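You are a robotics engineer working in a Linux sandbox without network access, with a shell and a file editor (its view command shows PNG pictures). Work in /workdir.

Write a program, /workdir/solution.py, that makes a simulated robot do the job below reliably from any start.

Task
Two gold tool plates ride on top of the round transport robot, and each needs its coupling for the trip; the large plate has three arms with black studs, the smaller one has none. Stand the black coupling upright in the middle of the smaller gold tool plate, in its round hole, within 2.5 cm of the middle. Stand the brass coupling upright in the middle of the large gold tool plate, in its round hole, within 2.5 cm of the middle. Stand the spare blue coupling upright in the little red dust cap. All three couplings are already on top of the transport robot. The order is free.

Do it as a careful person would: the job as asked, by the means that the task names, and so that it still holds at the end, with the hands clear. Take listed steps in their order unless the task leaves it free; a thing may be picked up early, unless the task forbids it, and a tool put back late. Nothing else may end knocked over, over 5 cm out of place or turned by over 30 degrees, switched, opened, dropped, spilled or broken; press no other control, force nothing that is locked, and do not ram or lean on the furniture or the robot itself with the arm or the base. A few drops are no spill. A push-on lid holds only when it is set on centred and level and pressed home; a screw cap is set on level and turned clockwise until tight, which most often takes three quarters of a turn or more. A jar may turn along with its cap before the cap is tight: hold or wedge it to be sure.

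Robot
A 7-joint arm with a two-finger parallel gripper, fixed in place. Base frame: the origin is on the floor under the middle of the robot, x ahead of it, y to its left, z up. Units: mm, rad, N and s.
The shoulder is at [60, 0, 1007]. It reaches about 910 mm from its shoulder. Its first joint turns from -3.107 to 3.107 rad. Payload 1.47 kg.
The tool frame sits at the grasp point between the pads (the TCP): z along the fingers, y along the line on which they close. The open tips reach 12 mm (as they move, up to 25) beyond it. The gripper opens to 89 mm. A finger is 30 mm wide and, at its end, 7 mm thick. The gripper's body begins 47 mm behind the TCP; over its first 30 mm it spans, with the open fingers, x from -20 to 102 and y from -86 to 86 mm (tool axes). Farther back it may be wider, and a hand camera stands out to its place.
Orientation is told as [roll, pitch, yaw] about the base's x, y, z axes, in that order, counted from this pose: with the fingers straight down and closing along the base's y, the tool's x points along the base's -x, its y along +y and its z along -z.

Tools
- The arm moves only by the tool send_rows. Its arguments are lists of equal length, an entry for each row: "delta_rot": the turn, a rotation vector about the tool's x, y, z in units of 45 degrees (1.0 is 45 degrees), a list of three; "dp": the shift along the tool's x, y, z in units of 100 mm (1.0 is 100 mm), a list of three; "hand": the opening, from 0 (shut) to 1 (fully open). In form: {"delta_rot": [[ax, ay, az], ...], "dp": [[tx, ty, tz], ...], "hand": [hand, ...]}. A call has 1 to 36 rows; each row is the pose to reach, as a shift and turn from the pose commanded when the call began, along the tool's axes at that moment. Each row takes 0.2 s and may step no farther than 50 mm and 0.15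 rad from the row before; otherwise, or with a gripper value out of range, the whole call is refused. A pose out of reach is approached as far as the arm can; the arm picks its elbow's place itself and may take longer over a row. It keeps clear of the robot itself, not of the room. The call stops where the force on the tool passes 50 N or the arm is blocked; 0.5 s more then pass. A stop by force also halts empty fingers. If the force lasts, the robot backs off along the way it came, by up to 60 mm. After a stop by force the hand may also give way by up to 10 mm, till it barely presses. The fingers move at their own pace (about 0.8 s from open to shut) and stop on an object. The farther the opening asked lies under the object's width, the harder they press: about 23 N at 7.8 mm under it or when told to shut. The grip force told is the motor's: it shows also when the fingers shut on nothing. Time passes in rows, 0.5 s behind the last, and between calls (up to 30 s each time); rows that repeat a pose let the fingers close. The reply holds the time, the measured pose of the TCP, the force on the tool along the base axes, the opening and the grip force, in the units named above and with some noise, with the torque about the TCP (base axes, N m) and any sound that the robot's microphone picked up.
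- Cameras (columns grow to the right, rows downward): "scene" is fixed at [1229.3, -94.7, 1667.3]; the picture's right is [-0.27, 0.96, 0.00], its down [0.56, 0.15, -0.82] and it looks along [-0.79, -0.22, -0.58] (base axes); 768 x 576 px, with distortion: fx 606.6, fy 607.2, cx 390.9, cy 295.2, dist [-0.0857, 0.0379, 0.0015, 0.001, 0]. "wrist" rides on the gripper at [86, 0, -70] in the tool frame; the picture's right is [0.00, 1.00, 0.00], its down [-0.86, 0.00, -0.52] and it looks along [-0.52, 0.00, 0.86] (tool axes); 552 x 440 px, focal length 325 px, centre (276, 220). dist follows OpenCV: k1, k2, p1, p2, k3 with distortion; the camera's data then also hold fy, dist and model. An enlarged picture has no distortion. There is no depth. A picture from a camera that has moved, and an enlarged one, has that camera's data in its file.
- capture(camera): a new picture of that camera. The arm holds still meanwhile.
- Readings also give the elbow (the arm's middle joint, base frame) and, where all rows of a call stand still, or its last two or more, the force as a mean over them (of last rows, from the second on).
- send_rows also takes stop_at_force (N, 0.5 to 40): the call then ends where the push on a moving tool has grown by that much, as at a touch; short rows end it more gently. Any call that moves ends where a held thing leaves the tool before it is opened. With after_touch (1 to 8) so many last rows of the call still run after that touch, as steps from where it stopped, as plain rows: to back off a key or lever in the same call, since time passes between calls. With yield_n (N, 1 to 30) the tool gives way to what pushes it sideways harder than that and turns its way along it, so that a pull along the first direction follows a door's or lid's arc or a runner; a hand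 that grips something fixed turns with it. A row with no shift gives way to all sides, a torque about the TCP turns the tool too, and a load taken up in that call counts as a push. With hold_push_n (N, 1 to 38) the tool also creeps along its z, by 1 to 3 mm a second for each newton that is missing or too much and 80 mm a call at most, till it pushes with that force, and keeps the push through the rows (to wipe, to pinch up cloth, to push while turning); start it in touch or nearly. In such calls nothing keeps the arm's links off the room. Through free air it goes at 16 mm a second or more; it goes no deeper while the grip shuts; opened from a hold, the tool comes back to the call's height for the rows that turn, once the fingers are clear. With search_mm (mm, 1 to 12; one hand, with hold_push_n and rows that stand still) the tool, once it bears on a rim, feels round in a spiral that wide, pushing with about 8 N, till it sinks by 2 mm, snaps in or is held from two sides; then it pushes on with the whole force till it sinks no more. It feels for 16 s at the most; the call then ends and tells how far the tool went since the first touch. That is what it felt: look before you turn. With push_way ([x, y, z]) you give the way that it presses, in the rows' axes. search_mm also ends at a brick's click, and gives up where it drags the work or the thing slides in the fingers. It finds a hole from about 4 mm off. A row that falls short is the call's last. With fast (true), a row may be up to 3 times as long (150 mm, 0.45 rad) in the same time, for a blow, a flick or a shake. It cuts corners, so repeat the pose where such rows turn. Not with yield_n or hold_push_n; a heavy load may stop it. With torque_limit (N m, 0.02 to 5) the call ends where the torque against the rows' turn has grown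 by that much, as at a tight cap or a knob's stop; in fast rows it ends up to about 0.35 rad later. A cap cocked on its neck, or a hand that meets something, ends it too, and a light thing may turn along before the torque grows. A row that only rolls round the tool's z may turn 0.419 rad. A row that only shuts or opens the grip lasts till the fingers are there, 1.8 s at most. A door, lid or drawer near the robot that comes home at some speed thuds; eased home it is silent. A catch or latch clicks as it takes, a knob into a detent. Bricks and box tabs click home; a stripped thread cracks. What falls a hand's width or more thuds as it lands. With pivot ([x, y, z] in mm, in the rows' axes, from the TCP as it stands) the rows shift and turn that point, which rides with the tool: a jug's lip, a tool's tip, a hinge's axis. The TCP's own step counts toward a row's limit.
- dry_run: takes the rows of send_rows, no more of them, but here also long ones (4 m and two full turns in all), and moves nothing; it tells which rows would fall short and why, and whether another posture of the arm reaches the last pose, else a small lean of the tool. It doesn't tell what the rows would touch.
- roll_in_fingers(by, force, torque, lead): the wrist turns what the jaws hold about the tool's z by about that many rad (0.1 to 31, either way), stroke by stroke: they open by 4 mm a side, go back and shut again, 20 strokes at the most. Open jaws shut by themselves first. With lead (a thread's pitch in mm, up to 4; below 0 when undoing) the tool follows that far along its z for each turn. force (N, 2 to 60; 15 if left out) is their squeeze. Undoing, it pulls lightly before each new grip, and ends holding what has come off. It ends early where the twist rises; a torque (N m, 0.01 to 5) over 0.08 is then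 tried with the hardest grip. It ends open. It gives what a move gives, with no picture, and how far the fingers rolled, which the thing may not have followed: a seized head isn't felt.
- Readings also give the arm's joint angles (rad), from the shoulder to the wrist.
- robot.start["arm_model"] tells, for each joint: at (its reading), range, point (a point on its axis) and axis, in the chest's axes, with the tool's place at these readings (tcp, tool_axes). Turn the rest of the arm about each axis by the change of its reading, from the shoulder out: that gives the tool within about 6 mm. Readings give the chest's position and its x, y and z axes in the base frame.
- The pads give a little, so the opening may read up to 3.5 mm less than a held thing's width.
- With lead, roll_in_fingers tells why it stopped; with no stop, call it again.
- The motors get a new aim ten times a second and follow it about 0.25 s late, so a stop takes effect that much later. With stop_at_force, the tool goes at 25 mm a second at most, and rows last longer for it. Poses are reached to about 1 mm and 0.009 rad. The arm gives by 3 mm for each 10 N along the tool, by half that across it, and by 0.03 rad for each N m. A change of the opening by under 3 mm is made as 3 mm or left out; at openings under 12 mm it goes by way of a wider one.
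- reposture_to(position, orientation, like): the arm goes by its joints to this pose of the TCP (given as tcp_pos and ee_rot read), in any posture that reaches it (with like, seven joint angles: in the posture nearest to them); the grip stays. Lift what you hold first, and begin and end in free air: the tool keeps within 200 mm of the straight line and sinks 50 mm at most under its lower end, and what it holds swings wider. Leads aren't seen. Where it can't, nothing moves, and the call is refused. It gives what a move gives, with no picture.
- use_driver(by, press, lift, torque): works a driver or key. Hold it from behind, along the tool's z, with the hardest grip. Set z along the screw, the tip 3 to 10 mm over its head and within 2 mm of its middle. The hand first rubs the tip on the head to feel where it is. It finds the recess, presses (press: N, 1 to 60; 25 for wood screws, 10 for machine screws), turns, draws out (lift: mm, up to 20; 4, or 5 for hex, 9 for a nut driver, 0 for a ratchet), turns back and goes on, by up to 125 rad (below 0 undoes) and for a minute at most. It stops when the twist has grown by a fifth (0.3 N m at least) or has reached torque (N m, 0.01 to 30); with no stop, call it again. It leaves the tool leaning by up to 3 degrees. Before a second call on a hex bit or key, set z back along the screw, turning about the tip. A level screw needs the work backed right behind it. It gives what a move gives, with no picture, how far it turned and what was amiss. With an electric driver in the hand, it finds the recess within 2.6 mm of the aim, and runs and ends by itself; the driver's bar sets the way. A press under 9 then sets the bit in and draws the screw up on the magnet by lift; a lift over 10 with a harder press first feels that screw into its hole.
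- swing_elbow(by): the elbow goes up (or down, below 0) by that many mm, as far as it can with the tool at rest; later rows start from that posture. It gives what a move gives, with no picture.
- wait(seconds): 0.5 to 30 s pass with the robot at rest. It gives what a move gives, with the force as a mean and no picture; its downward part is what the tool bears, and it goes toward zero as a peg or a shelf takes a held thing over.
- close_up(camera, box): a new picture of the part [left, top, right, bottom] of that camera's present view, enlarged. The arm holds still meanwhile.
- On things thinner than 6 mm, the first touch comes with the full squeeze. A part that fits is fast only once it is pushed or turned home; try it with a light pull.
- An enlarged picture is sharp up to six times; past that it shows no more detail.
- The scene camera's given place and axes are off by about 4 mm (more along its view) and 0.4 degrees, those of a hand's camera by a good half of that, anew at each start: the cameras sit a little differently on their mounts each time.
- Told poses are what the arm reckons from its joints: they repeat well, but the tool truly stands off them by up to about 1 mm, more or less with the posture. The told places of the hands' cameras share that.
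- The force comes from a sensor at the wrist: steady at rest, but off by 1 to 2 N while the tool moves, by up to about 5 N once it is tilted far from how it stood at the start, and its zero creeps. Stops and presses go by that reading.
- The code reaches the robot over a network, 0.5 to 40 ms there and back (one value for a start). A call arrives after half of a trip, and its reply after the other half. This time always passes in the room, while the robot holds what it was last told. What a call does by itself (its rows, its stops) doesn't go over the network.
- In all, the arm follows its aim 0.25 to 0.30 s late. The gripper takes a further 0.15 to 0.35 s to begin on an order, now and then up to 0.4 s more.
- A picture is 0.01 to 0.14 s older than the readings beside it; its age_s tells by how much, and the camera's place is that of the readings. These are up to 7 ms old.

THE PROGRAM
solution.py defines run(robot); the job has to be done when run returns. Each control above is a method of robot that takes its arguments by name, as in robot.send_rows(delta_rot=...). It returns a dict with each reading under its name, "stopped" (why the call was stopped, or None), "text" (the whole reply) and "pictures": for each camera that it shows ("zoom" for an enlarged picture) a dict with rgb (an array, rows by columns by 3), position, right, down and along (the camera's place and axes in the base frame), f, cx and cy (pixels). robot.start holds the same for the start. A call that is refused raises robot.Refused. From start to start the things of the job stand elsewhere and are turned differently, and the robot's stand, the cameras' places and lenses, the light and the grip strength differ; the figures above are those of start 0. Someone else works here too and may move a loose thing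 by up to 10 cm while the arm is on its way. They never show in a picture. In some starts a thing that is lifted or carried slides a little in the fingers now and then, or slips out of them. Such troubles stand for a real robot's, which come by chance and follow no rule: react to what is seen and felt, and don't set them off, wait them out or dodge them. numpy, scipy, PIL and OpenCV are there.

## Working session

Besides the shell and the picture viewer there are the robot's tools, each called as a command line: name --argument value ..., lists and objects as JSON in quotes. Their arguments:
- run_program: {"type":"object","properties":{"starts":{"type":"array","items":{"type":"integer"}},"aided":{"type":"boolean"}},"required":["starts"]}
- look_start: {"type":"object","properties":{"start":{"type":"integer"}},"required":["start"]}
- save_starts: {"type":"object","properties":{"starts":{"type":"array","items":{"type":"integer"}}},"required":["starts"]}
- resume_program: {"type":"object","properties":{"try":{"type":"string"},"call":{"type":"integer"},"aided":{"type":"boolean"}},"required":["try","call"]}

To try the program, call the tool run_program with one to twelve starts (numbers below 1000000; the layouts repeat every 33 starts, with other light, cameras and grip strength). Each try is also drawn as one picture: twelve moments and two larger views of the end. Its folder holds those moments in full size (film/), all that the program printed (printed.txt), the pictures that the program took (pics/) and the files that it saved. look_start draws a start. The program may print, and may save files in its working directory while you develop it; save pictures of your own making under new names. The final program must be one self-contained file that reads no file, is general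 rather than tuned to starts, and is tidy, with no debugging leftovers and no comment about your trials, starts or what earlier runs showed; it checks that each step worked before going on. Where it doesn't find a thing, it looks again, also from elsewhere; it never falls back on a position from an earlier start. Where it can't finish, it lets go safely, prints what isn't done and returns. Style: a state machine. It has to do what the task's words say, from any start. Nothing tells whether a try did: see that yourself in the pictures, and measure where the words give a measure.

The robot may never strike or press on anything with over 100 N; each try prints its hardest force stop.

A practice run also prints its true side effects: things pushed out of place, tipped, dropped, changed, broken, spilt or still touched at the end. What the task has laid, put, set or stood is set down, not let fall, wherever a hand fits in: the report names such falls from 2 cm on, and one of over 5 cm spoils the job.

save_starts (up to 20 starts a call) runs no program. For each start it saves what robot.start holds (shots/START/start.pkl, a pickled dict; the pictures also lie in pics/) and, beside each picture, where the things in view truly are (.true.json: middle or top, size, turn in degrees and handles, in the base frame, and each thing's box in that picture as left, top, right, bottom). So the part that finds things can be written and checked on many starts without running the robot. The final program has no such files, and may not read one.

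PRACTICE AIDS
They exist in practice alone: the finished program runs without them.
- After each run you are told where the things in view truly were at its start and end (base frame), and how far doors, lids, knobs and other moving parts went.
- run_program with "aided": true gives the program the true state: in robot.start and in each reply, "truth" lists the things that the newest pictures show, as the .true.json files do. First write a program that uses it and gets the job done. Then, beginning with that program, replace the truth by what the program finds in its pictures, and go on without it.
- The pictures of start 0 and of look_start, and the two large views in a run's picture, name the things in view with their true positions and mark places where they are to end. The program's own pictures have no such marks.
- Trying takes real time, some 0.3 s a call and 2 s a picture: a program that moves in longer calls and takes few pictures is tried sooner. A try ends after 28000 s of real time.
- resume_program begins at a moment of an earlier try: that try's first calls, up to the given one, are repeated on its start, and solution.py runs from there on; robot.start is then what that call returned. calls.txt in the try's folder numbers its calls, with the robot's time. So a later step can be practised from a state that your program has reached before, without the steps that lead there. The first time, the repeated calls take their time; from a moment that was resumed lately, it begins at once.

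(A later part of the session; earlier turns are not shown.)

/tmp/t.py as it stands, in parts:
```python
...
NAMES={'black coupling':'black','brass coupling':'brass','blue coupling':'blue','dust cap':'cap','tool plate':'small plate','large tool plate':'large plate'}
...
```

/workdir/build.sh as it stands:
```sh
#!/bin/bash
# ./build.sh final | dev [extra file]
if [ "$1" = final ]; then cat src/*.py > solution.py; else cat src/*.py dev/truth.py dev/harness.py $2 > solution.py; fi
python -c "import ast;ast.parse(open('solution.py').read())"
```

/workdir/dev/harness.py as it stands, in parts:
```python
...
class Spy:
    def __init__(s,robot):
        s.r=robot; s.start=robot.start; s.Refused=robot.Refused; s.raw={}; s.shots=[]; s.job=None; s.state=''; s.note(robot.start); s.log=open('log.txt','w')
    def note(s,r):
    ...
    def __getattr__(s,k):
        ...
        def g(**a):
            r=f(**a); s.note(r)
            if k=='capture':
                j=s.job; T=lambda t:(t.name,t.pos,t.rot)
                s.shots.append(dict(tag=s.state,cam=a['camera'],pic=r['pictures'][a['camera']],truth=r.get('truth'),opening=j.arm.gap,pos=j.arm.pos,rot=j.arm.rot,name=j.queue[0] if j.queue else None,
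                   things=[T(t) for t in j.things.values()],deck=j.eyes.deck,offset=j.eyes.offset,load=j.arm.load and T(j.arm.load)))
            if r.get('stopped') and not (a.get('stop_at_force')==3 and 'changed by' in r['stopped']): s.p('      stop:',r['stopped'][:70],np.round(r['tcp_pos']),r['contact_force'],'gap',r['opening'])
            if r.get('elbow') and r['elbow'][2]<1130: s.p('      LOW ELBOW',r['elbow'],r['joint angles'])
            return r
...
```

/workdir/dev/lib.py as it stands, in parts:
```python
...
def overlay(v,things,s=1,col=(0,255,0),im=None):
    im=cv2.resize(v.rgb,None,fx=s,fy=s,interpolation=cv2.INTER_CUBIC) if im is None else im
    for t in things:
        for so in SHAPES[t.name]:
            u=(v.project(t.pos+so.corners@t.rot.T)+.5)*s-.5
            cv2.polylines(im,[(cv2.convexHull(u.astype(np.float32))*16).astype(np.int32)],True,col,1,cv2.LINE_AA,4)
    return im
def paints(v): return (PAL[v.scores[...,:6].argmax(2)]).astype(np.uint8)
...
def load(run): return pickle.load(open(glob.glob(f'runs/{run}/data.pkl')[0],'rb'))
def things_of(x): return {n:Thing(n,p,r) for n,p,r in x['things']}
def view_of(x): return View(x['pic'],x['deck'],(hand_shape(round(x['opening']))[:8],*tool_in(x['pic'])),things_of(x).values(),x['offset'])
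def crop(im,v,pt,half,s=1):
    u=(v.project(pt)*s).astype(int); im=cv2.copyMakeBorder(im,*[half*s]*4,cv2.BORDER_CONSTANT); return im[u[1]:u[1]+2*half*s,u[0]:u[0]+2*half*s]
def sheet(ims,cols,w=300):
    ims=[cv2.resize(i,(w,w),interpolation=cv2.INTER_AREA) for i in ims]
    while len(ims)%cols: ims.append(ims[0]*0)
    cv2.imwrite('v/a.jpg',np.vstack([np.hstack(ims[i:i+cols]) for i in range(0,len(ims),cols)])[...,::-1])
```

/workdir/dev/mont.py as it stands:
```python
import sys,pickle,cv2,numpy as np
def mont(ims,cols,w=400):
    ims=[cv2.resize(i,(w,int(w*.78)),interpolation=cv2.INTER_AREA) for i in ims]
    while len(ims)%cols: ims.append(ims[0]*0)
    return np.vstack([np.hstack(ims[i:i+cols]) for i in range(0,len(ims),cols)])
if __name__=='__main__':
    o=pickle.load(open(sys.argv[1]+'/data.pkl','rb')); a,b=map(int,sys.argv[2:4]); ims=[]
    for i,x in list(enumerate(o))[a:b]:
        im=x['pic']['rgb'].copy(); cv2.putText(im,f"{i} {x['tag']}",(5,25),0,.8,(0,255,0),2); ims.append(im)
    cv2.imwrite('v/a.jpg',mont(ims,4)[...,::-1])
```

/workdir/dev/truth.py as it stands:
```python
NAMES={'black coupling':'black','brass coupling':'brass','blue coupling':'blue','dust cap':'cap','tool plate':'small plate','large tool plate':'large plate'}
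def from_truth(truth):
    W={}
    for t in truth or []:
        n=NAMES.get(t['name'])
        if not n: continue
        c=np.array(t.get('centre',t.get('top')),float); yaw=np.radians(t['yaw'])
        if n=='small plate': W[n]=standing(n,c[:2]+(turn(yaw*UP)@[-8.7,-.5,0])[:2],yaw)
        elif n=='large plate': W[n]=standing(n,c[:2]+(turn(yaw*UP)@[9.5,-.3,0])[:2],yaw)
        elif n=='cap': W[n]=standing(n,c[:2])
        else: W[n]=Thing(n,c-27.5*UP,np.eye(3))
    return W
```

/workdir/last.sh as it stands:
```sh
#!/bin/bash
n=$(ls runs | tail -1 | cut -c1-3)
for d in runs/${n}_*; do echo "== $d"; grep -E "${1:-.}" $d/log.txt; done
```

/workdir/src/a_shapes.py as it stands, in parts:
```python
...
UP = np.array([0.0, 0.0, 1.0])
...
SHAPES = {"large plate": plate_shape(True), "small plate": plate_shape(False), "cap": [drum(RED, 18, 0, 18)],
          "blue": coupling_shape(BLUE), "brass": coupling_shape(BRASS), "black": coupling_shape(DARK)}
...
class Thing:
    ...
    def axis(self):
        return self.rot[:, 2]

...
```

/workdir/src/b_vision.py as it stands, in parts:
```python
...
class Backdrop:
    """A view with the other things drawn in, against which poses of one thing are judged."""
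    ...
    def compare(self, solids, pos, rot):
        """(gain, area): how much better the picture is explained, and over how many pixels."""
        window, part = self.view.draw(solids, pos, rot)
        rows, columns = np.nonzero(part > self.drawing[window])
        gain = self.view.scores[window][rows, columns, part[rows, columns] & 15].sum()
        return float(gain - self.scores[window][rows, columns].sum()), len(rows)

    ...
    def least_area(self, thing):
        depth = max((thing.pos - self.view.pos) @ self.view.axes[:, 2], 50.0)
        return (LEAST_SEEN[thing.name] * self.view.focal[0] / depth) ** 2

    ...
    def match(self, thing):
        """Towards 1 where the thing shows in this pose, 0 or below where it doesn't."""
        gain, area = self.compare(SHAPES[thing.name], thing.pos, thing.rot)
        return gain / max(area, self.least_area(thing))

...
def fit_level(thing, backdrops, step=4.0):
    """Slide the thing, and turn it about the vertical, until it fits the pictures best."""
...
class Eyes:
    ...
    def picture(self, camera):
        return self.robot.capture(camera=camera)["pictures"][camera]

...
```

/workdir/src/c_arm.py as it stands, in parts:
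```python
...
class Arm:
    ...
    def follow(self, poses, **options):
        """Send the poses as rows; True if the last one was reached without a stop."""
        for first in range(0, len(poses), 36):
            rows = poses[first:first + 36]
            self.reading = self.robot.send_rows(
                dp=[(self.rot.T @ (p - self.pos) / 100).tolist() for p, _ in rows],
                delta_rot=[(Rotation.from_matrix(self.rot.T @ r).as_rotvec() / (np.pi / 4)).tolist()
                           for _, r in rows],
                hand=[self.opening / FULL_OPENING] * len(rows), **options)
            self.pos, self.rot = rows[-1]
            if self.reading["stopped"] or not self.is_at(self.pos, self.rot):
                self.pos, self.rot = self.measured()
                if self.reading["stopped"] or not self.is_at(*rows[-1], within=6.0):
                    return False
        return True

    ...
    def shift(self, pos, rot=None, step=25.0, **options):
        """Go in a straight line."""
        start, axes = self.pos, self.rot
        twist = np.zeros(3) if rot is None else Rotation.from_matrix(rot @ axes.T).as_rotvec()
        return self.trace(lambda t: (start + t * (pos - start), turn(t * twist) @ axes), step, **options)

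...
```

```bash
cd /workdir; grep -n "" runs/014_start6/log.txt | sed -n 1,20p | cut -c1-140; cat > dev/t2.py <<'E'
exec(open('dev/lib.py').read())
ims=[]
D=load('014_start0')
for i in (74,75,76,77):
    x=D[i]; v=view_of(x); W=things_of(x); print(i,[ (t['name'],t.get('centre'),t.get('tilt')) for t in x['truth'] if t['name'] in('dust cap','blue coupling')])
    ims.append(crop(cv2.resize(v.rgb,None,fx=4,fy=4,interpolation=cv2.INTER_CUBIC),v,W['cap'].pos+25*UP,85,4))
D=load('014_start1')
for i in (10,11,12):
    x=D[i]; v=view_of(x); W=things_of(x); t=W['black']; b=Backdrop(v,[w for k,w in W.items() if k!='black']); f=fit_level(t,[b])
    print(i,b.match(t),b.compare(SHAPES['black'],t.pos,t.rot),b.least_area(t),f.middle-t.middle,f.axis@t.axis)
    ims.append(crop(overlay(v,[t],2),v,t.middle,170,2))
ims.append(crop(cv2.resize(paints(v),None,fx=2,fy=2),v,t.middle,170,2))
sheet(ims,4,420)
E
python dev/t2.py
```

```text
1:8s #0 begin>choose cpu3 off [-0.7  1.7 -0.1] large plate e[-2.1 -0. ] small plate e[-1.4  0.2] cap e[ 0.2 -0.7]
2:11s #1 choose>choose cpu0 black@[ 240 -365 1068] e[ 0.8 -0.8  0. ] lean 0/0
3:15s #3 inspect>plan cpu2 black@[ 239 -363 1068] e[0.2 0.5 0. ] lean 0/0
4:15s #3 plan>approach cpu1 t50 pick 2 [ -0. -50.  -0.] seat 5 [-13. -48. -15.]
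5:25s #6 approach>grasp cpu1 black@[ 240 -364 1068] e[0.6 0.4 0. ] lean 0/0
6:28s #6 grasp>carry cpu0 black@[ 240 -364 1068] e[  0.6  -0.6 -81. ] lean 0/0 gap 30.0
7:32s #7 carry>lower cpu0 black@[ 395 -613 1155] e[ 0.3 -0.1 -1.5] lean 0/0 small plate e[-0.   1.7]
8:40s #8 lower>release cpu0 black@[ 413 -688 1103] e[-0.  -0.1 26.5] lean 0/0 small plate e[0.4 1.6] touch 0.3
9:42s #8 release>choose cpu0 black@[ 413 -688 1075] e[ 0.5  0.2 -0.2] lean 0/0
10:48s #10 inspect>choose cpu1 black@[ 413 -688 1075] e[ 0.4  0.2 -0.5] lean 0/0
11:      LOW ELBOW [-230.2, -53.0, 1051.0] [-3.061, 1.569, 2.546, 2.281, -1.532, 1.915, 0.925]
12:53s #12 inspect>plan cpu2 brass@[  53 -510 1068] e[-0.4  0.1  0. ] lean 0/0
13:53s #12 plan>approach cpu1 t60 pick 2 [ -0. -60.  -0.] seat 3 [ -5. -60.  -5.]
14:      LOW ELBOW [-210.2, -126.0, 1005.0] [-2.82, 1.712, 2.438, 2.365, -1.96, 1.693, 0.848]
15:      LOW ELBOW [-214.1, -111.0, 976.9] [-2.882, 1.798, 2.351, 2.461, -2.025, 1.655, 0.859]
16:      LOW ELBOW [-215.0, -97.1, 947.1] [-2.941, 1.888, 2.251, 2.545, -2.108, 1.621, 0.855]
17:62s #15 approach>grasp cpu1 brass@[  54 -510 1068] e[0.8 0.2 0. ] lean 0/0
18:      LOW ELBOW [-215.0, -97.1, 947.1] [-2.941, 1.888, 2.251, 2.545, -2.108, 1.621, 0.855]
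19:      LOW ELBOW [-209.1, -126.9, 1004.8] [-2.813, 1.712, 2.442, 2.365, -1.96, 1.7, 0.852]
20:66s #15 grasp>carry cpu0 brass@[  54 -510 1068] e[ -0.2   0.2 -81. ] lean 0/0 gap 29.5
74 [('blue coupling', [572.0, -190.0, 1151.0], 0), ('dust cap', None, None), ('dust cap', [613.0, -206.0, 1049.0], 0)]
75 [('blue coupling', [613.0, -206.0, 1099.0], 0), ('dust cap', None, None), ('dust cap', [613.0, -206.0, 1049.0], 0)]
76 [('blue coupling', [615.0, -207.0, 1073.0], 5), ('dust cap', None, None), ('dust cap', [615.0, -207.0, 1049.0], 0)]
77 [('blue coupling', [615.0, -207.0, 1073.0], 5), ('dust cap', None, None), ('dust cap', [615.0, -207.0, 1049.0], 0)]
10 0.7507999610102082 (3226.938232421875, 4298) 1137.4238250815695 [0.4  0.04 0.  ] 0.9999572831479137
11 0.8173961275684115 (4286.42529296875, 5244) 1479.803474709752 [-1.65  1.2   0.  ] 0.9999639366986329
12 0.8149216923565756 (5490.12744140625, 6737) 2028.9802612622582 [-6.83  4.7   0.  ] 0.9999968473172254
```

View /workdir/v/a.jpg

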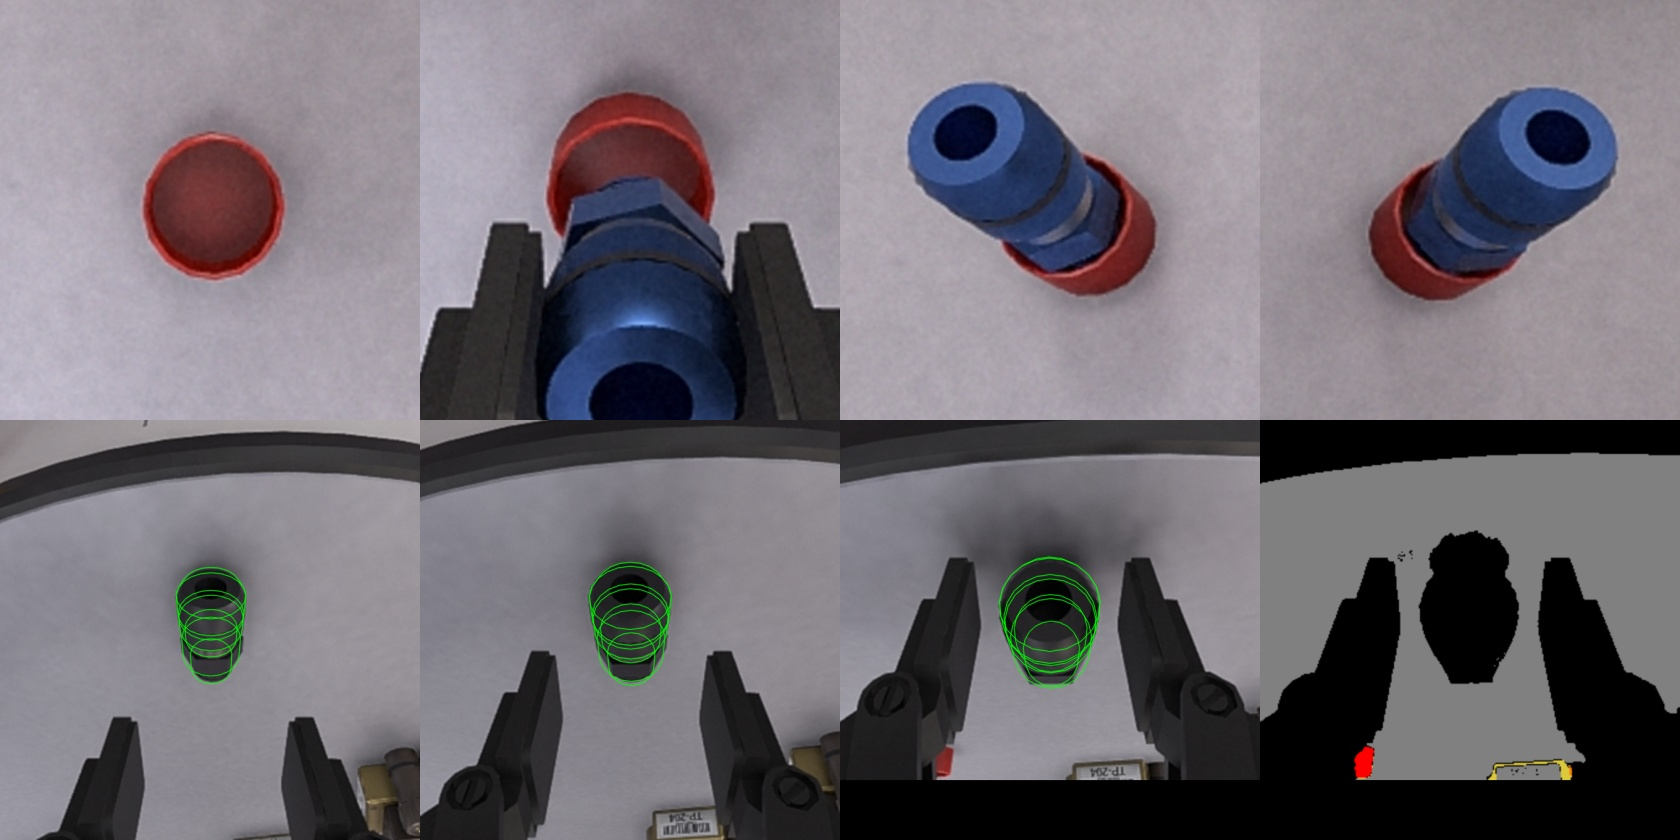

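```bash
cd /workdir; python - <<'E'
p='dev/harness.py'; s=open(p).read()
s=s.replace('''            if r.get('elbow') and r['elbow'][2]<1130: s.p('      LOW ELBOW',r['elbow'],r['joint angles'])''','''            if r.get('elbow') and k!='capture':
                print(r['time_s'],s.state,k,r['tcp_pos'],r['ee_rot'],r['elbow'],r['joint angles'],file=s.jl,flush=True)
                if r['elbow'][2]<1130 and r['time_s']>s.low+30: s.low=r['time_s']; s.p('      LOW ELBOW',r['elbow'])''')
s=s.replace("s.log=open('log.txt','w')","s.log=open('log.txt','w'); s.jl=open('joints.txt','w'); s.low=-99")
open(p,'w').write(s)
E
cat > dev/x_play.py <<'E'

def prepare(spy,job):
    job.queue=['blue']
    def stir():
        arm=job.arm; mid=np.r_[job.place.pos[:2],arm.pos[2]+4]; arm.shift(mid); z0=job.place.pos[2]
        def centre():
            strokes = [(0, 0), (1, 0), (0, 0), (-1, 0), (0, 0), (0, 1), (0, 0), (0, -1), (0, 0)]
            arm.follow([(mid + 4 * np.array([x, y, 0]), job.place.rot) for x, y in strokes for _ in range(3 if x or y else 1)])
        def tr(): 
            job.eyes.picture('wrist'); return spy.raw['blue']['centre'],spy.raw['blue']['tilt'],spy.raw['blue']['yaw'],spy.raw['cap']['centre'],spy.raw['cap']['size']
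        centre(); spy.p(tr())
        for off in [(0,0),(1,0),(2,0),(3,0),(-1.5,0),(-3,0),(0,1.5),(0,3),(0,-1.5),(0,-3)]:
            p=mid+[*off,0]; arm.follow([(p,job.place.rot)]*2); out=[]
            for dz in (2,1,0,-1,-2):
                q=np.r_[p[:2],z0+dz]; arm.follow([(q,job.place.rot)]*4); out.append(arm.reading['contact_force'][2])
            spy.p(off,np.round(out,1),arm.reading['torque'],tr()[:2]); arm.follow([(p,job.place.rot)]*2); centre()
        out=[]
        for dz in (0,-1,-2,-3,-4,-5,-6):
            q=np.r_[mid[:2],z0+dz]; arm.follow([(q,job.place.rot)]*4); spy.p(dz,round(arm.reading['tcp_pos'][2]-z0,1),arm.reading['contact_force'],tr()[:2])
        arm.follow([(np.r_[mid[:2],z0],job.place.rot)]*2)
        return job.release
    job.stir=stir
    return job.begin
E
./build.sh dev dev/x_play.py
```

```text
(no output)
```

run_program --starts '[12]' --aided true

```text
start 12: the program ran to its end; ended at 196 s after 140 calls; force stops 0; side effects: none; picture: runs/015_start12/film.png
truly, at the start (base frame, mm): black coupling middle [537.0, -247.0, 1067.0], turned -15.0 degrees; tool plate middle [683.0, -235.0, 1070.0], turned -175.0 degrees; brass coupling middle [390.0, -191.0, 1067.0], turned -115.0 degrees; large tool plate middle [567.0, -495.0, 1070.0], turned 16.0 degrees; blue coupling middle [630.0, -115.0, 1067.0], turned -96.0 degrees; dust cap top [389.0, -395.0, 1044.0], turned 6.0 degrees; dust cap middle [389.0, -395.0, 1049.0], turned 6.0 degrees
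truly, at the end (base frame, mm): black coupling middle [537.0, -247.0, 1067.0], turned -15.0 degrees; tool plate middle [683.0, -235.0, 1070.0], turned -175.0 degrees; brass coupling middle [390.0, -191.0, 1067.0], turned -115.0 degrees; large tool plate middle [653.0, -460.0, 1070.0], turned 15.0 degrees; blue coupling middle [389.0, -396.0, 1073.0], turned -133.0 degrees; dust cap top [389.0, -396.0, 1044.0], turned 8.0 degrees; dust cap middle [389.0, -396.0, 1049.0], turned 8.0 degrees
truly, parts that move: transport robot stop button slides from 0 (shut) to 8 (open) mm: 0 at the start, 0 to 0 on the way, 0 at the end; transport robot power switch turns from 0 (shut) to 90 (open) degrees: 90 at the start, 90 to 90 on the way, 90 at the end; load booking button slides from 0 (shut) to 4 (open) mm: -0 at the start, -0 to -0 on the way, -0 at the end
Not done: the black coupling does not stand in the small plate.
Not done: the brass coupling does not stand in the large plate.
```

```bash
cd /workdir; ./last.sh | cut -c1-200 | tail -26
```

```text
29s #6 carry>lower cpu0 blue@[ 360 -361 1153] e[ 0.4  1.1 -0.5] lean 0/1 cap e[ 0.1 -0.3]
37s #7 lower>stir cpu0 blue@[ 389 -395 1101] e[ 0.1  0.7 27.5] lean 0/1 cap e[-0.  -0.4] touch 0.2
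([389.0, -396.0, 1077.0], 1, -135.0, [388.0, -396.0, 1049.0], [36.0, 36.0, 18.0])
(0, 0) [-0.6 -0.6  0.8  2.4  3.8] [0.01, 0.02, 0.01] ([389.0, -396.0, 1073.0], 1)
(1, 0) [-0.7 -0.5  0.6  1.6  4. ] [0.03, 0.01, 0.0] ([390.0, -396.0, 1073.0], 1)
(2, 0) [-0.7 -0.7  0.   1.7  3.4] [-0.01, 0.03, 0.01] ([391.0, -397.0, 1073.0], 1)
(3, 0) [-0.6 -0.6 -0.7  0.3  2.2] [0.04, 0.04, 0.01] ([391.0, -396.0, 1073.0], 0)
(-1.5, 0) [-0.7  1.2  2.6  4.   5.2] [0.04, 0.07, 0.0] ([388.0, -396.0, 1073.0], 0)
(-3, 0) [-0.7 -0.8  0.3  2.1  3.6] [0.02, 0.03, 0.0] ([385.0, -396.0, 1073.0], 1)
(0, 1.5) [-0.6 -0.6 -0.6  0.5  2.4] [0.07, 0.02, 0.02] ([389.0, -395.0, 1073.0], 0)
(0, 3) [-0.8 -0.7  0.1  2.   2.6] [0.06, 0.04, 0.0] ([389.0, -393.0, 1073.0], 0)
(0, -1.5) [-0.7 -0.7 -0.2  1.9  3.6] [0.05, 0.06, 0.0] ([389.0, -398.0, 1073.0], 0)
(0, -3) [-0.7  1.4  2.5  3.9  5.1] [0.06, 0.02, 0.01] ([389.0, -399.0, 1073.0], 0)
0 0.4 [0.2, -0.6, 0.3] ([388.0, -396.0, 1073.0], 0)
-1 0.3 [0.2, -0.5, 2.2] ([388.0, -396.0, 1073.0], 0)
-2 0.2 [0.1, -0.5, 3.8] ([388.0, -396.0, 1073.0], 0)
-3 -0.0 [-0.6, -0.5, 7.6] ([389.0, -397.0, 1073.0], 0)
-4 -0.1 [-0.9, -0.3, 12.2] ([390.0, -397.0, 1073.0], 0)
-5 -0.6 [-0.1, -0.8, 17.4] ([389.0, -396.0, 1073.0], 0)
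-6 -6.8 [0.1, 0.3, 16.0] ([389.0, -396.0, 1073.0], 0)
184s #25 stir>release cpu0 blue@[ 389 -395 1101] e[ 0.1  0.7 27.5] lean 0/0 touch -6.7
187s #25 release>choose cpu0 blue@[ 389 -395 1066] e[-0.4  0.9 -7.2] lean 1/0
193s #27 inspect>choose cpu0 blue@[ 389 -396 1073] e[-0.2 -0.2 -0.5] lean 0/0
196s #27 finish>report cpu0 
196s #27 report>None cpu0 
RESULT [('black', 155.2, 1067.0, 0), ('brass', 381.2, 1067.0, 0), ('blue', 0.0, 1073.0, 0)]
```

```bash
cd /workdir; grep -v "release>\|grasp>" runs/014_start8/log.txt | cut -c1-140 | awk 'NR<=48' ; echo ...; tail -12 runs/014_start8/log.txt | cut -c1-140; ./build.sh dev
```

```text
9s #0 begin>choose cpu4 off [-1.8  0.   3.5] large plate e[ 3.  -0.1] small plate e[1.4 0.1] cap e[1.1 0.5]
12s #1 choose>choose cpu0 black@[ 566 -189 1068] e[0.4 0.4 0. ] lean 0/0
16s #3 inspect>plan cpu2 black@[ 567 -189 1068] e[ 1.3 -0.1  0. ] lean 0/0
16s #3 plan>approach cpu1 t30 pick 1 [  0. -30.  -0.] seat 5 [ -5. -30. -10.]
26s #6 approach>grasp cpu1 black@[ 567 -188 1068] e[0.9 0.8 0. ] lean 0/0
31s #7 carry>lower cpu0 black@[ 715 -113 1155] e[ 0.6  1.6 -0.5] lean 0/0 small plate e[2.  1.5]
40s #8 lower>release cpu0 black@[ 759 -129 1103] e[ 1.3  1.5 26.5] lean 0/0 small plate e[1.4 1.1] touch 1.2
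47s #10 inspect>choose cpu1 black@[ 760 -129 1075] e[ 1.5  0.8 -0.5] lean 0/0
52s #12 inspect>choose cpu2 brass@[ 405 -102 1068] e[ 0.7 -0.3  0. ] lean 0/0
57s #14 inspect>plan cpu2 brass@[ 405 -102 1068] e[ 0.8 -0.1  0. ] lean 0/0
57s #14 plan>approach cpu1 t50 pick 2 [  0. -50.   0.] seat 4 [ -0. -50.  -0.]
67s #17 approach>grasp cpu1 brass@[ 405 -102 1068] e[ 0.9 -0.2  0. ] lean 0/0
      stop: stopped in row 5: the held thing left the tool; the commanded pose is  [ 396. -100. 1174.] [0.2, 0.2, 0.1] gap 0.0
70s #17 carry>lost cpu0 brass@[ 405 -102 1068] e[-46.1  11.8  12. ] lean 0/85 large plate e[1.7 0.7]
72s #18 lost>choose cpu0 brass@[ 452 -115 1054] e[ 1.3 -0.7 -1. ] lean 87/85 az -23
76s #20 inspect>plan cpu3 brass@[ 452 -114 1054] e[ 1.4 -0.4 -1. ] lean 87/85 az -23
76s #20 plan>approach cpu4 t70 pick 4 [ 2. 17. -7.] stand 17 [  0. -70.   0.]
90s #23 approach>grasp cpu1 brass@[ 452 -114 1054] e[ 1.1  0.3 -1. ] lean 87/85 az -24
      stop: stopped in row 5: the held thing left the tool; the commanded pose is  [ 458. -117. 1143.] [0.0, -0.1, -0.2] gap 0.0
93s #23 carry>lost cpu0 brass@[ 452 -114 1054] e[ 4.1 -0.7 -1. ] lean 87/85 az -24 large plate e[1.7 0.7]
95s #24 lost>choose cpu0 brass@[ 449 -113 1054] e[ 1.  0. -1.] lean 87/85 az -27
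100s #26 inspect>plan cpu3 brass@[ 449 -113 1054] e[ 0.8  0.1 -1. ] lean 87/85 az -28
100s #26 plan>approach cpu4 t70 pick 4 [  3.  17. -11.] stand 17 [  0. -70.   0.]
115s #29 approach>choose cpu1 brass@[ 449 -113 1054] e[ 0.7  0.2 -1. ] lean 87/85 az -27
122s #31 inspect>plan cpu3 brass@[ 449 -113 1054] e[ 0.8 -0.1 -1. ] lean 87/85 az -28
122s #31 plan>approach cpu4 t70 pick 4 [  3.  17. -11.] stand 17 [  0. -70.   0.]
137s #34 approach>choose cpu1 brass@[ 448 -113 1054] e[ 0.4  0.4 -1. ] lean 87/85 az -27
143s #36 inspect>plan cpu2 brass@[ 449 -113 1054] e[ 0.7 -0.1 -1. ] lean 87/85 az -28
143s #36 plan>approach cpu4 t70 pick 4 [  3.  17. -11.] stand 17 [  0. -70.   0.]
157s #39 approach>choose cpu1 brass@[ 449 -113 1054] e[ 0.8  0.4 -1. ] lean 87/85 az -27
163s #41 inspect>plan cpu2 brass@[ 449 -113 1054] e[ 0.7  0.2 -1. ] lean 87/85 az -28
163s #41 plan>approach cpu5 t70 pick 4 [  3.  17. -11.] stand 17 [  0. -70.   0.]
177s #44 approach>choose cpu1 brass@[ 449 -113 1054] e[ 0.7 -0.  -1. ] lean 87/85 az -27
184s #46 inspect>plan cpu2 brass@[ 449 -113 1054] e[ 0.8  0.2 -1. ] lean 87/85 az -27
184s #46 plan>approach cpu5 t65 pick 4 [  4.  22. -11.] stand 16 [  0. -65.  -0.]
199s #49 approach>choose cpu1 brass@[ 449 -113 1054] e[ 0.9  0.5 -1. ] lean 87/85 az -27
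206s #51 inspect>plan cpu2 brass@[ 449 -113 1054] e[ 1.1  0.3 -1. ] lean 87/85 az -28
206s #51 plan>approach cpu6 t65 pick 4 [  4.  22. -11.] stand 16 [  0. -65.  -0.]
222s #54 approach>choose cpu1 brass@[ 447 -112 1054] e[-0.5  0.8 -1. ] lean 87/85 az -27
229s #56 inspect>plan cpu2 brass@[ 449 -113 1054] e[ 0.9  0.  -1. ] lean 87/85 az -28
229s #56 plan>approach cpu4 t70 pick 4 [  3.  17. -11.] stand 17 [  0. -70.   0.]
242s #59 approach>choose cpu1 brass@[ 450 -113 1054] e[ 2.  -0.5 -1. ] lean 87/85 az -27
249s #61 inspect>plan cpu2 brass@[ 449 -113 1054] e[ 0.7  0.3 -1. ] lean 87/85 az -27
249s #61 plan>approach cpu4 t65 pick 4 [  4.  22. -10.] stand 16 [  0. -65.  -0.]
263s #64 approach>choose cpu1 brass@[ 449 -113 1054] e[ 0.7  0.4 -1. ] lean 87/85 az -27
270s #66 inspect>plan cpu2 brass@[ 449 -113 1054] e[ 0.9  0.1 -1. ] lean 87/85 az -28
270s #66 plan>approach cpu4 t70 pick 4 [  3.  17. -11.] stand 17 [  0. -70.   0.]
284s #69 approach>choose cpu1 brass@[ 448 -112 1054] e[ 0.1  0.6 -1. ] lean 87/85 az -27
...
870s #211 plan>approach cpu0 t10 pick 0 [  0. -10.   0.] seat 0 [  0. -10.  -0.]
878s #214 approach>grasp cpu1 blue@[ 498 -145 1068] e[0.3 1.9 0. ] lean 0/0
882s #214 grasp>carry cpu0 blue@[ 498 -145 1068] e[  0.3   0.9 -81. ] lean 0/0 gap 29.6
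883s #215 carry>lower cpu0 blue@[ 543 -103 1153] e[-1.2  1.1 -1.5] lean 0/0 cap e[0.8 1.6]
891s #216 lower>stir cpu0 blue@[ 587 -111 1101] e[-1.3  0.6 27.5] lean 0/0 cap e[1.1 0.8] touch -1.6
897s #216 stir>release cpu0 blue@[ 587 -111 1101] e[-0.3  1.6 27.5] lean 0/1 touch -1.6
900s #216 release>choose cpu0 blue@[ 587 -112 1071] e[-0.9  0.6 -2.1] lean 0/0
905s #218 inspect>choose cpu0 blue@[ 589 -112 1073] e[ 0.9  0.6 -0.5] lean 0/0
909s #220 inspect>choose cpu1 black@[ 759 -128 1075] e[ 1.4  2.2 -0.5] lean 0/0
912s #220 finish>report cpu0 
912s #220 report>None cpu0 
RESULT [('black', 0.7, 1075.0, 0), ('brass', 416.4, 1055.0, 85), ('blue', 0.0, 1073.0, 0)]
```

run_program --starts '[5]' --aided true

```text
start 5: the program ran to its end; ended at 129 s after 92 calls; force stops 0; side effects: none; picture: runs/016_start5/film.png
truly, at the start (base frame, mm): black coupling middle [226.0, -554.0, 1067.0], turned 73.0 degrees; tool plate middle [545.0, -607.0, 1070.0], turned -107.0 degrees; brass coupling middle [129.0, -412.0, 1067.0], turned 45.0 degrees; large tool plate middle [279.0, -814.0, 1070.0], turned -153.0 degrees; blue coupling middle [293.0, -439.0, 1067.0], turned -91.0 degrees; dust cap top [298.0, -313.0, 1044.0], turned 45.0 degrees; dust cap middle [298.0, -313.0, 1049.0], turned 45.0 degrees
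truly, at the end (base frame, mm): black coupling middle [547.0, -600.0, 1075.0], turned 105.0 degrees; tool plate middle [545.0, -607.0, 1070.0], turned -107.0 degrees; brass coupling middle [271.0, -818.0, 1075.0], turned 40.0 degrees; large tool plate middle [279.0, -814.0, 1070.0], turned -153.0 degrees; blue coupling middle [298.0, -314.0, 1073.0], turned -82.0 degrees; dust cap top [298.0, -313.0, 1044.0], turned 45.0 degrees; dust cap middle [298.0, -313.0, 1049.0], turned 45.0 degrees
truly, parts that move: transport robot stop button slides from 0 (shut) to 8 (open) mm: 0 at the start, 0 to 0 on the way, 0 at the end; transport robot power switch turns from 0 (shut) to 90 (open) degrees: 90 at the start, 90 to 90 on the way, 90 at the end
All three couplings stand in their places.
```

```bash
cd /workdir; cut -c1-170 runs/016_start5/joints.txt | sed 's/send_rows//' | head -42
```

```text
3.8 begin  [-14.5, -361.6, 1251.1] [0.0, 0.0, 1.368] [54.0, 1.0, 1304.9] [-1.621, -0.178, -0.124, 1.388, -0.023, 1.932, 0.021]
6.5 begin  [233.7, -436.4, 1274.9] [0.002, 0.75, 1.951] [53.0, 90.1, 1291.1] [-1.41, -0.482, 0.152, 1.943, 0.136, 0.927, -0.096]
8.5 inspect  [282.7, -433.0, 1150.1] [0.004, 0.773, 2.049] [48.0, 93.9, 1289.0] [-1.332, -0.496, 0.206, 2.323, 0.211, 0.538, -0.155]
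10.6 inspect  [111.2, -483.9, 1149.5] [-0.005, 0.775, 1.676] [65.0, 91.9, 1289.9] [-1.574, -0.49, 0.094, 2.33, 0.106, 0.527, -0.079]
13.4 approach  [225.6, -548.9, 1177.6] [0.005, 0.784, 1.866] [68.9, 9.3, 1303.9] [-1.477, -0.201, 0.183, 2.007, 0.066, 0.548, -0.045]
15.8 approach  [224.6, -549.0, 1137.2] [0.004, 0.785, 1.864] [69.1, 6.2, 1304.0] [-1.463, -0.19, 0.175, 2.114, 0.072, 0.431, -0.051]
18.0 approach  [224.2, -549.0, 1097.0] [0.004, 0.785, 1.864] [68.9, -2.1, 1305.0] [-1.452, -0.164, 0.169, 2.204, 0.07, 0.314, -0.051]
19.7 grasp  [224.3, -548.8, 1097.9] [0.004, 0.784, 1.864] [68.9, -2.1, 1305.0] [-1.452, -0.166, 0.169, 2.203, 0.068, 0.318, -0.051]
21.3 grasp  [224.5, -548.9, 1177.7] [0.002, 0.784, 1.862] [67.1, 7.9, 1303.9] [-1.438, -0.201, 0.147, 2.009, 0.056, 0.548, -0.038]
24.4 carry  [487.3, -546.9, 1184.1] [0.0, 0.784, 2.428] [114.2, -107.9, 1278.8] [-1.274, 0.248, 0.387, 1.484, 0.101, 0.663, -0.276]
26.1 lower  [542.1, -594.8, 1172.8] [0.0, 0.786, 2.428] [159.2, -170.1, 1230.9] [-1.131, 0.552, 0.332, 1.08, -0.044, 0.757, -0.183]
28.2 lower  [542.4, -595.3, 1132.8] [0.0, 0.784, 2.428] [154.0, -168.0, 1233.8] [-1.147, 0.532, 0.332, 1.225, -0.028, 0.635, -0.197]
29.3 lower  [541.9, -596.7, 1132.5] [0.0, 0.784, 2.428] [155.0, -168.0, 1233.1] [-1.148, 0.536, 0.332, 1.22, -0.028, 0.637, -0.199]
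32.5 lower  [542.5, -595.8, 1105.9] [0.002, 0.787, 2.43] [152.9, -167.9, 1233.9] [-1.152, 0.532, 0.328, 1.306, -0.019, 0.552, -0.208]
33.8 release  [542.5, -595.8, 1105.8] [0.002, 0.787, 2.43] [152.9, -167.9, 1233.9] [-1.154, 0.531, 0.328, 1.306, -0.019, 0.552, -0.208]
35.0 release  [542.1, -595.8, 1141.2] [0.003, 0.787, 2.43] [156.0, -167.1, 1234.0] [-1.138, 0.534, 0.321, 1.199, -0.023, 0.654, -0.199]
36.9 inspect  [396.9, -557.7, 1149.6] [0.0, 0.955, 2.112] [90.0, -54.0, 1298.1] [-1.218, 0.031, 0.192, 1.957, -0.031, 0.199, 0.026]
39.2 inspect  [536.3, -444.4, 1150.8] [0.004, 0.955, 2.393] [103.0, -44.2, 1297.9] [-1.049, 0.031, 0.298, 1.957, -0.038, 0.201, 0.028]
42.9 inspect  [202.6, -321.9, 1150.7] [-0.004, 0.555, 1.988] [54.0, 190.8, 1235.1] [-1.487, -0.869, 0.201, 2.403, 0.276, 1.056, -0.229]
45.0 inspect  [26.4, -351.0, 1151.4] [-0.002, 0.555, 1.48] [105.0, 179.1, 1240.0] [-1.798, -0.846, 0.079, 2.405, 0.113, 1.028, -0.099]
48.3 approach  [126.6, -400.5, 1175.9] [0.002, 1.042, 1.737] [57.1, 198.0, 1228.9] [-1.525, -0.902, 0.12, 2.674, 0.264, 0.33, -0.192]
50.8 approach  [126.1, -399.7, 1135.7] [0.0, 1.044, 1.735] [57.0, 197.1, 1230.0] [-1.515, -0.897, 0.145, 2.784, 0.344, 0.216, -0.248]
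53.5 approach  [126.3, -399.5, 1095.8] [-0.002, 1.044, 1.735] [58.0, 187.9, 1237.1] [-1.506, -0.859, 0.204, 2.868, 0.548, 0.091, -0.394]
55.1 grasp  [126.3, -399.5, 1095.8] [0.0, 1.042, 1.735] [58.9, 187.9, 1237.1] [-1.506, -0.859, 0.206, 2.868, 0.548, 0.091, -0.394]
56.7 grasp  [126.3, -399.9, 1175.7] [0.0, 1.042, 1.735] [81.0, 200.0, 1226.1] [-1.623, -0.915, 0.208, 2.662, 0.459, 0.361, -0.333]
61.2 carry  [262.6, -703.9, 1183.9] [0.005, 1.045, 1.66] [29.0, -157.9, 1257.2] [-2.039, 0.456, 0.983, 1.487, -1.183, 0.55, 0.956]
63.5 lower  [270.1, -804.9, 1170.1] [0.002, 1.045, 1.649] [74.9, -248.0, 1169.9] [-1.67, 0.866, 0.845, 0.871, -1.21, 0.693, 0.714]
66.4 lower  [270.0, -805.0, 1130.3] [0.0, 1.045, 1.649] [61.0, -249.0, 1170.0] [-1.724, 0.867, 0.845, 0.991, -1.304, 0.621, 0.833]
67.5 lower  [269.9, -804.9, 1130.6] [0.002, 1.045, 1.649] [61.0, -249.0, 1170.0] [-1.726, 0.866, 0.845, 0.991, -1.304, 0.621, 0.831]
70.6 lower  [269.4, -805.6, 1103.8] [0.0, 1.045, 1.649] [56.9, -249.8, 1168.9] [-1.731, 0.864, 0.798, 1.047, -1.337, 0.565, 0.901]
72.0 release  [269.4, -805.6, 1103.8] [0.002, 1.045, 1.649] [56.9, -249.8, 1168.9] [-1.731, 0.864, 0.798, 1.047, -1.337, 0.565, 0.901]
73.1 release  [270.4, -805.1, 1139.3] [0.0, 1.045, 1.649] [64.9, -248.0, 1170.9] [-1.709, 0.86, 0.826, 0.969, -1.264, 0.628, 0.801]
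74.8 inspect  [324.0, -662.6, 1149.7] [0.007, 1.028, 1.958] [13.9, -154.1, 1257.1] [-2.161, 0.475, 1.121, 1.662, -1.089, 0.339, 0.738]
77.1 inspect  [149.8, -707.8, 1149.9] [0.002, 1.026, 1.695] [-18.0, -137.1, 1259.3] [-2.389, 0.456, 1.084, 1.663, -1.052, 0.325, 0.726]
79.9 inspect  [173.1, -402.2, 1149.7] [0.002, 0.698, 1.843] [-198.0, -63.0, 1142.1] [-3.026, 1.236, 2.454, 2.314, -1.216, 1.431, 0.848]
82.0 inspect  [330.9, -317.9, 1149.8] [0.007, 0.695, 2.283] [-144.0, -174.9, 1135.2] [-2.559, 1.26, 2.456, 2.307, -1.237, 1.473, 0.853]
85.2 approach  [294.7, -438.8, 1174.7] [0.0, 0.176, 2.058] [-30.2, -193.1, 1214.9] [-2.227, 0.867, 2.047, 1.447, -0.958, 1.869, 0.611]
87.5 approach  [293.6, -438.5, 1135.6] [0.0, 0.176, 2.058] [-51.1, -197.0, 1200.9] [-2.295, 0.934, 2.047, 1.6, -0.981, 1.791, 0.651]
89.8 approach  [293.0, -438.5, 1095.3] [0.0, 0.176, 2.058] [-69.1, -202.0, 1183.9] [-2.335, 1.005, 2.033, 1.73, -1.026, 1.728, 0.691]
91.5 grasp  [293.0, -438.6, 1095.0] [0.0, 0.176, 2.061] [-69.1, -202.0, 1183.9] [-2.335, 1.005, 2.033, 1.731, -1.026, 1.726, 0.686]
93.1 grasp  [293.4, -438.5, 1174.8] [0.0, 0.176, 2.061] [-31.0, -193.8, 1214.0] [-2.229, 0.874, 2.053, 1.45, -0.963, 1.873, 0.609]
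95.2 carry  [270.7, -277.6, 1180.4] [0.0, 0.171, 2.22] [-96.9, -165.9, 1198.0] [-2.473, 1.009, 2.464, 1.869, -0.784, 1.946, 0.784]
```

```bash
cd /workdir; cat > dev/t2.py <<'E'
exec(open('dev/lib.py').read())
ims=[]
D=load('014_start8')
for i in (23,27,28,29):
    x=D[i]; v=view_of(x); W=things_of(x); t=W['brass']; b=Backdrop(v,[w for k,w in W.items() if k!='brass']); f=fit_level(t,[b])
    print(i,b.match(t),b.compare(SHAPES['brass'],t.pos,t.rot),b.least_area(t),f.middle-t.middle,f.axis@t.axis)
    ims.append(crop(overlay(v,[t],2),v,t.middle,170,2))
    ims.append(crop(cv2.resize(paints(v),None,fx=2,fy=2),v,t.middle,170,2))
sheet(ims,4,400)
E
python dev/t2.py
```

```text
23 0.6841919111734194 (2007.4190673828125, 2934) 2673.9448937930347 [-0.87 -0.74  0.  ] 0.9980935683532198
27 0.6234086009260184 (2341.522705078125, 3756) 1229.6069917172167 [ 1.11 -0.12  0.  ] 0.9999930082429782
28 0.5324638818481547 (1276.848388671875, 2398) 1638.590276722584 [-0.69  0.38  0.  ] 0.9999994163450198
29 0.036323287605427156 (81.99254608154297, 299) 2257.2996963328906 [-2.11  1.04  0.  ] 0.9999881958277056
```

View /workdir/v/a.jpg

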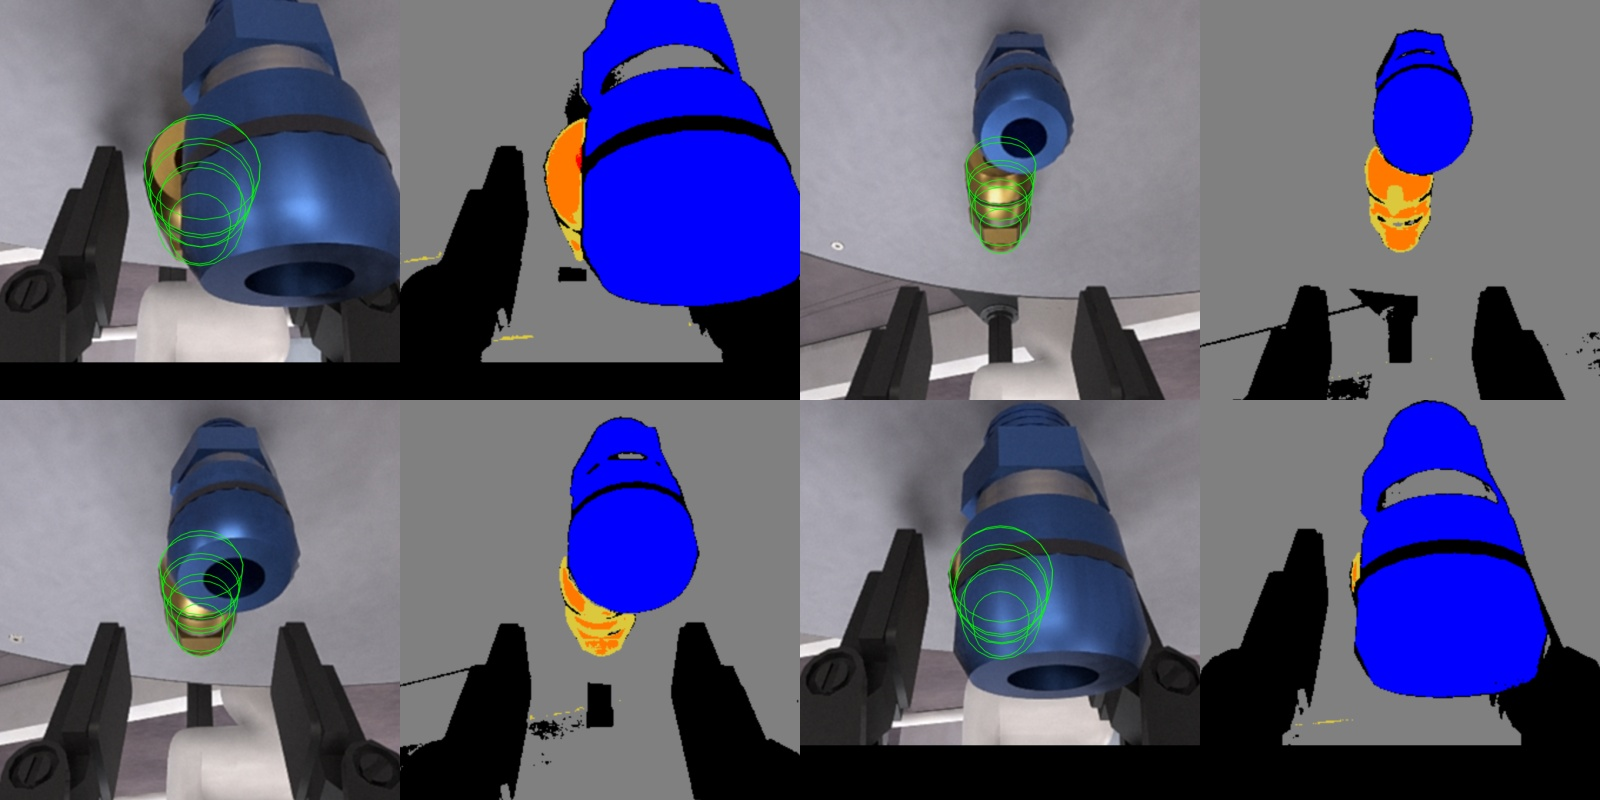

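```bash
cd /workdir; cat > dev/t_shade.py <<'E'
exec(open('dev/lib.py').read())
import copy
S=[]
for f in sorted(glob.glob('runs/014_*')):
    D=load(f[5:]); keys=set()
    for i,x in enumerate(D):
        if x['tag'] not in('approach','inspect') or x['name']!='black' or x['cam']!='wrist': continue
        tr={NAMES.get(t['name']):t for t in x['truth'] or []}; W=things_of(x)
        if 'black' not in tr or 'black' not in W: continue
        c=np.array(tr['black']['centre'])+[0,0,.5]
        if np.linalg.norm(W['black'].middle-c)>5: continue
        k=(tuple(c),tuple((x['pos']/15).round()))
        if k in keys: continue
        keys.add(k); S.append((x,c))
print(len(S))
C0,L0=dict(COLOURS),LIKENESS.copy()
def test(tag):
    E=[];M=[]
    for x,c in S:
        v=view_of(x); W=things_of(x); t=W['black']; b=Backdrop(v,[w for k,w in W.items() if k!='black']); f=fit_level(t,[b]); E.append((np.linalg.norm((f.middle-c)[:2]),t.lean>.5)); M.append(b.match(f))
    E=np.array(E); up=E[:,1]==0
    print(tag,'up',np.percentile(E[up,0],[50,90,100]),'lie',np.percentile(E[~up,0],[50,90,100]),'match',np.percentile(M,[0,10,50]))
test('base')
for mean,sp,g,d in ((-0.6,0.2,0.8,0.5),(-0.7,0.22,0.7,0.7),(-0.7,0.22,1,0.5),(-0.85,0.25,0.7,0.7)):
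    COLOURS=dict(C0); COLOURS[9]=((mean,0.0,0.0),(sp,0.04,0.05))
    LIKENESS=np.c_[L0,[g,0.1,0.1,d,0.1,0,0.8,0.2,0.9]].astype(np.float32); test((mean,sp,g,d))
E
python dev/t_shade.py
```

```text
165
base up [0.98 1.88 3.72] lie [ 1.18  3.97 11.08] match [0.4  0.54 0.77]
(-0.6, 0.2, 0.8, 0.5) up [0.99 1.84 3.81] lie [1.12 2.42 7.3 ] match [-0.01  0.16  0.43]
(-0.7, 0.22, 0.7, 0.7) up [0.96 1.85 3.91] lie [1.28 2.92 8.58] match [0.12 0.24 0.43]
(-0.7, 0.22, 1, 0.5) up [0.97 1.9  4.35] lie [1.13 2.43 4.3 ] match [-0.23 -0.07  0.19]
(-0.85, 0.25, 0.7, 0.7) up [1.   1.8  3.95] lie [1.24 3.04 7.44] match [0.06 0.15 0.3 ]
```

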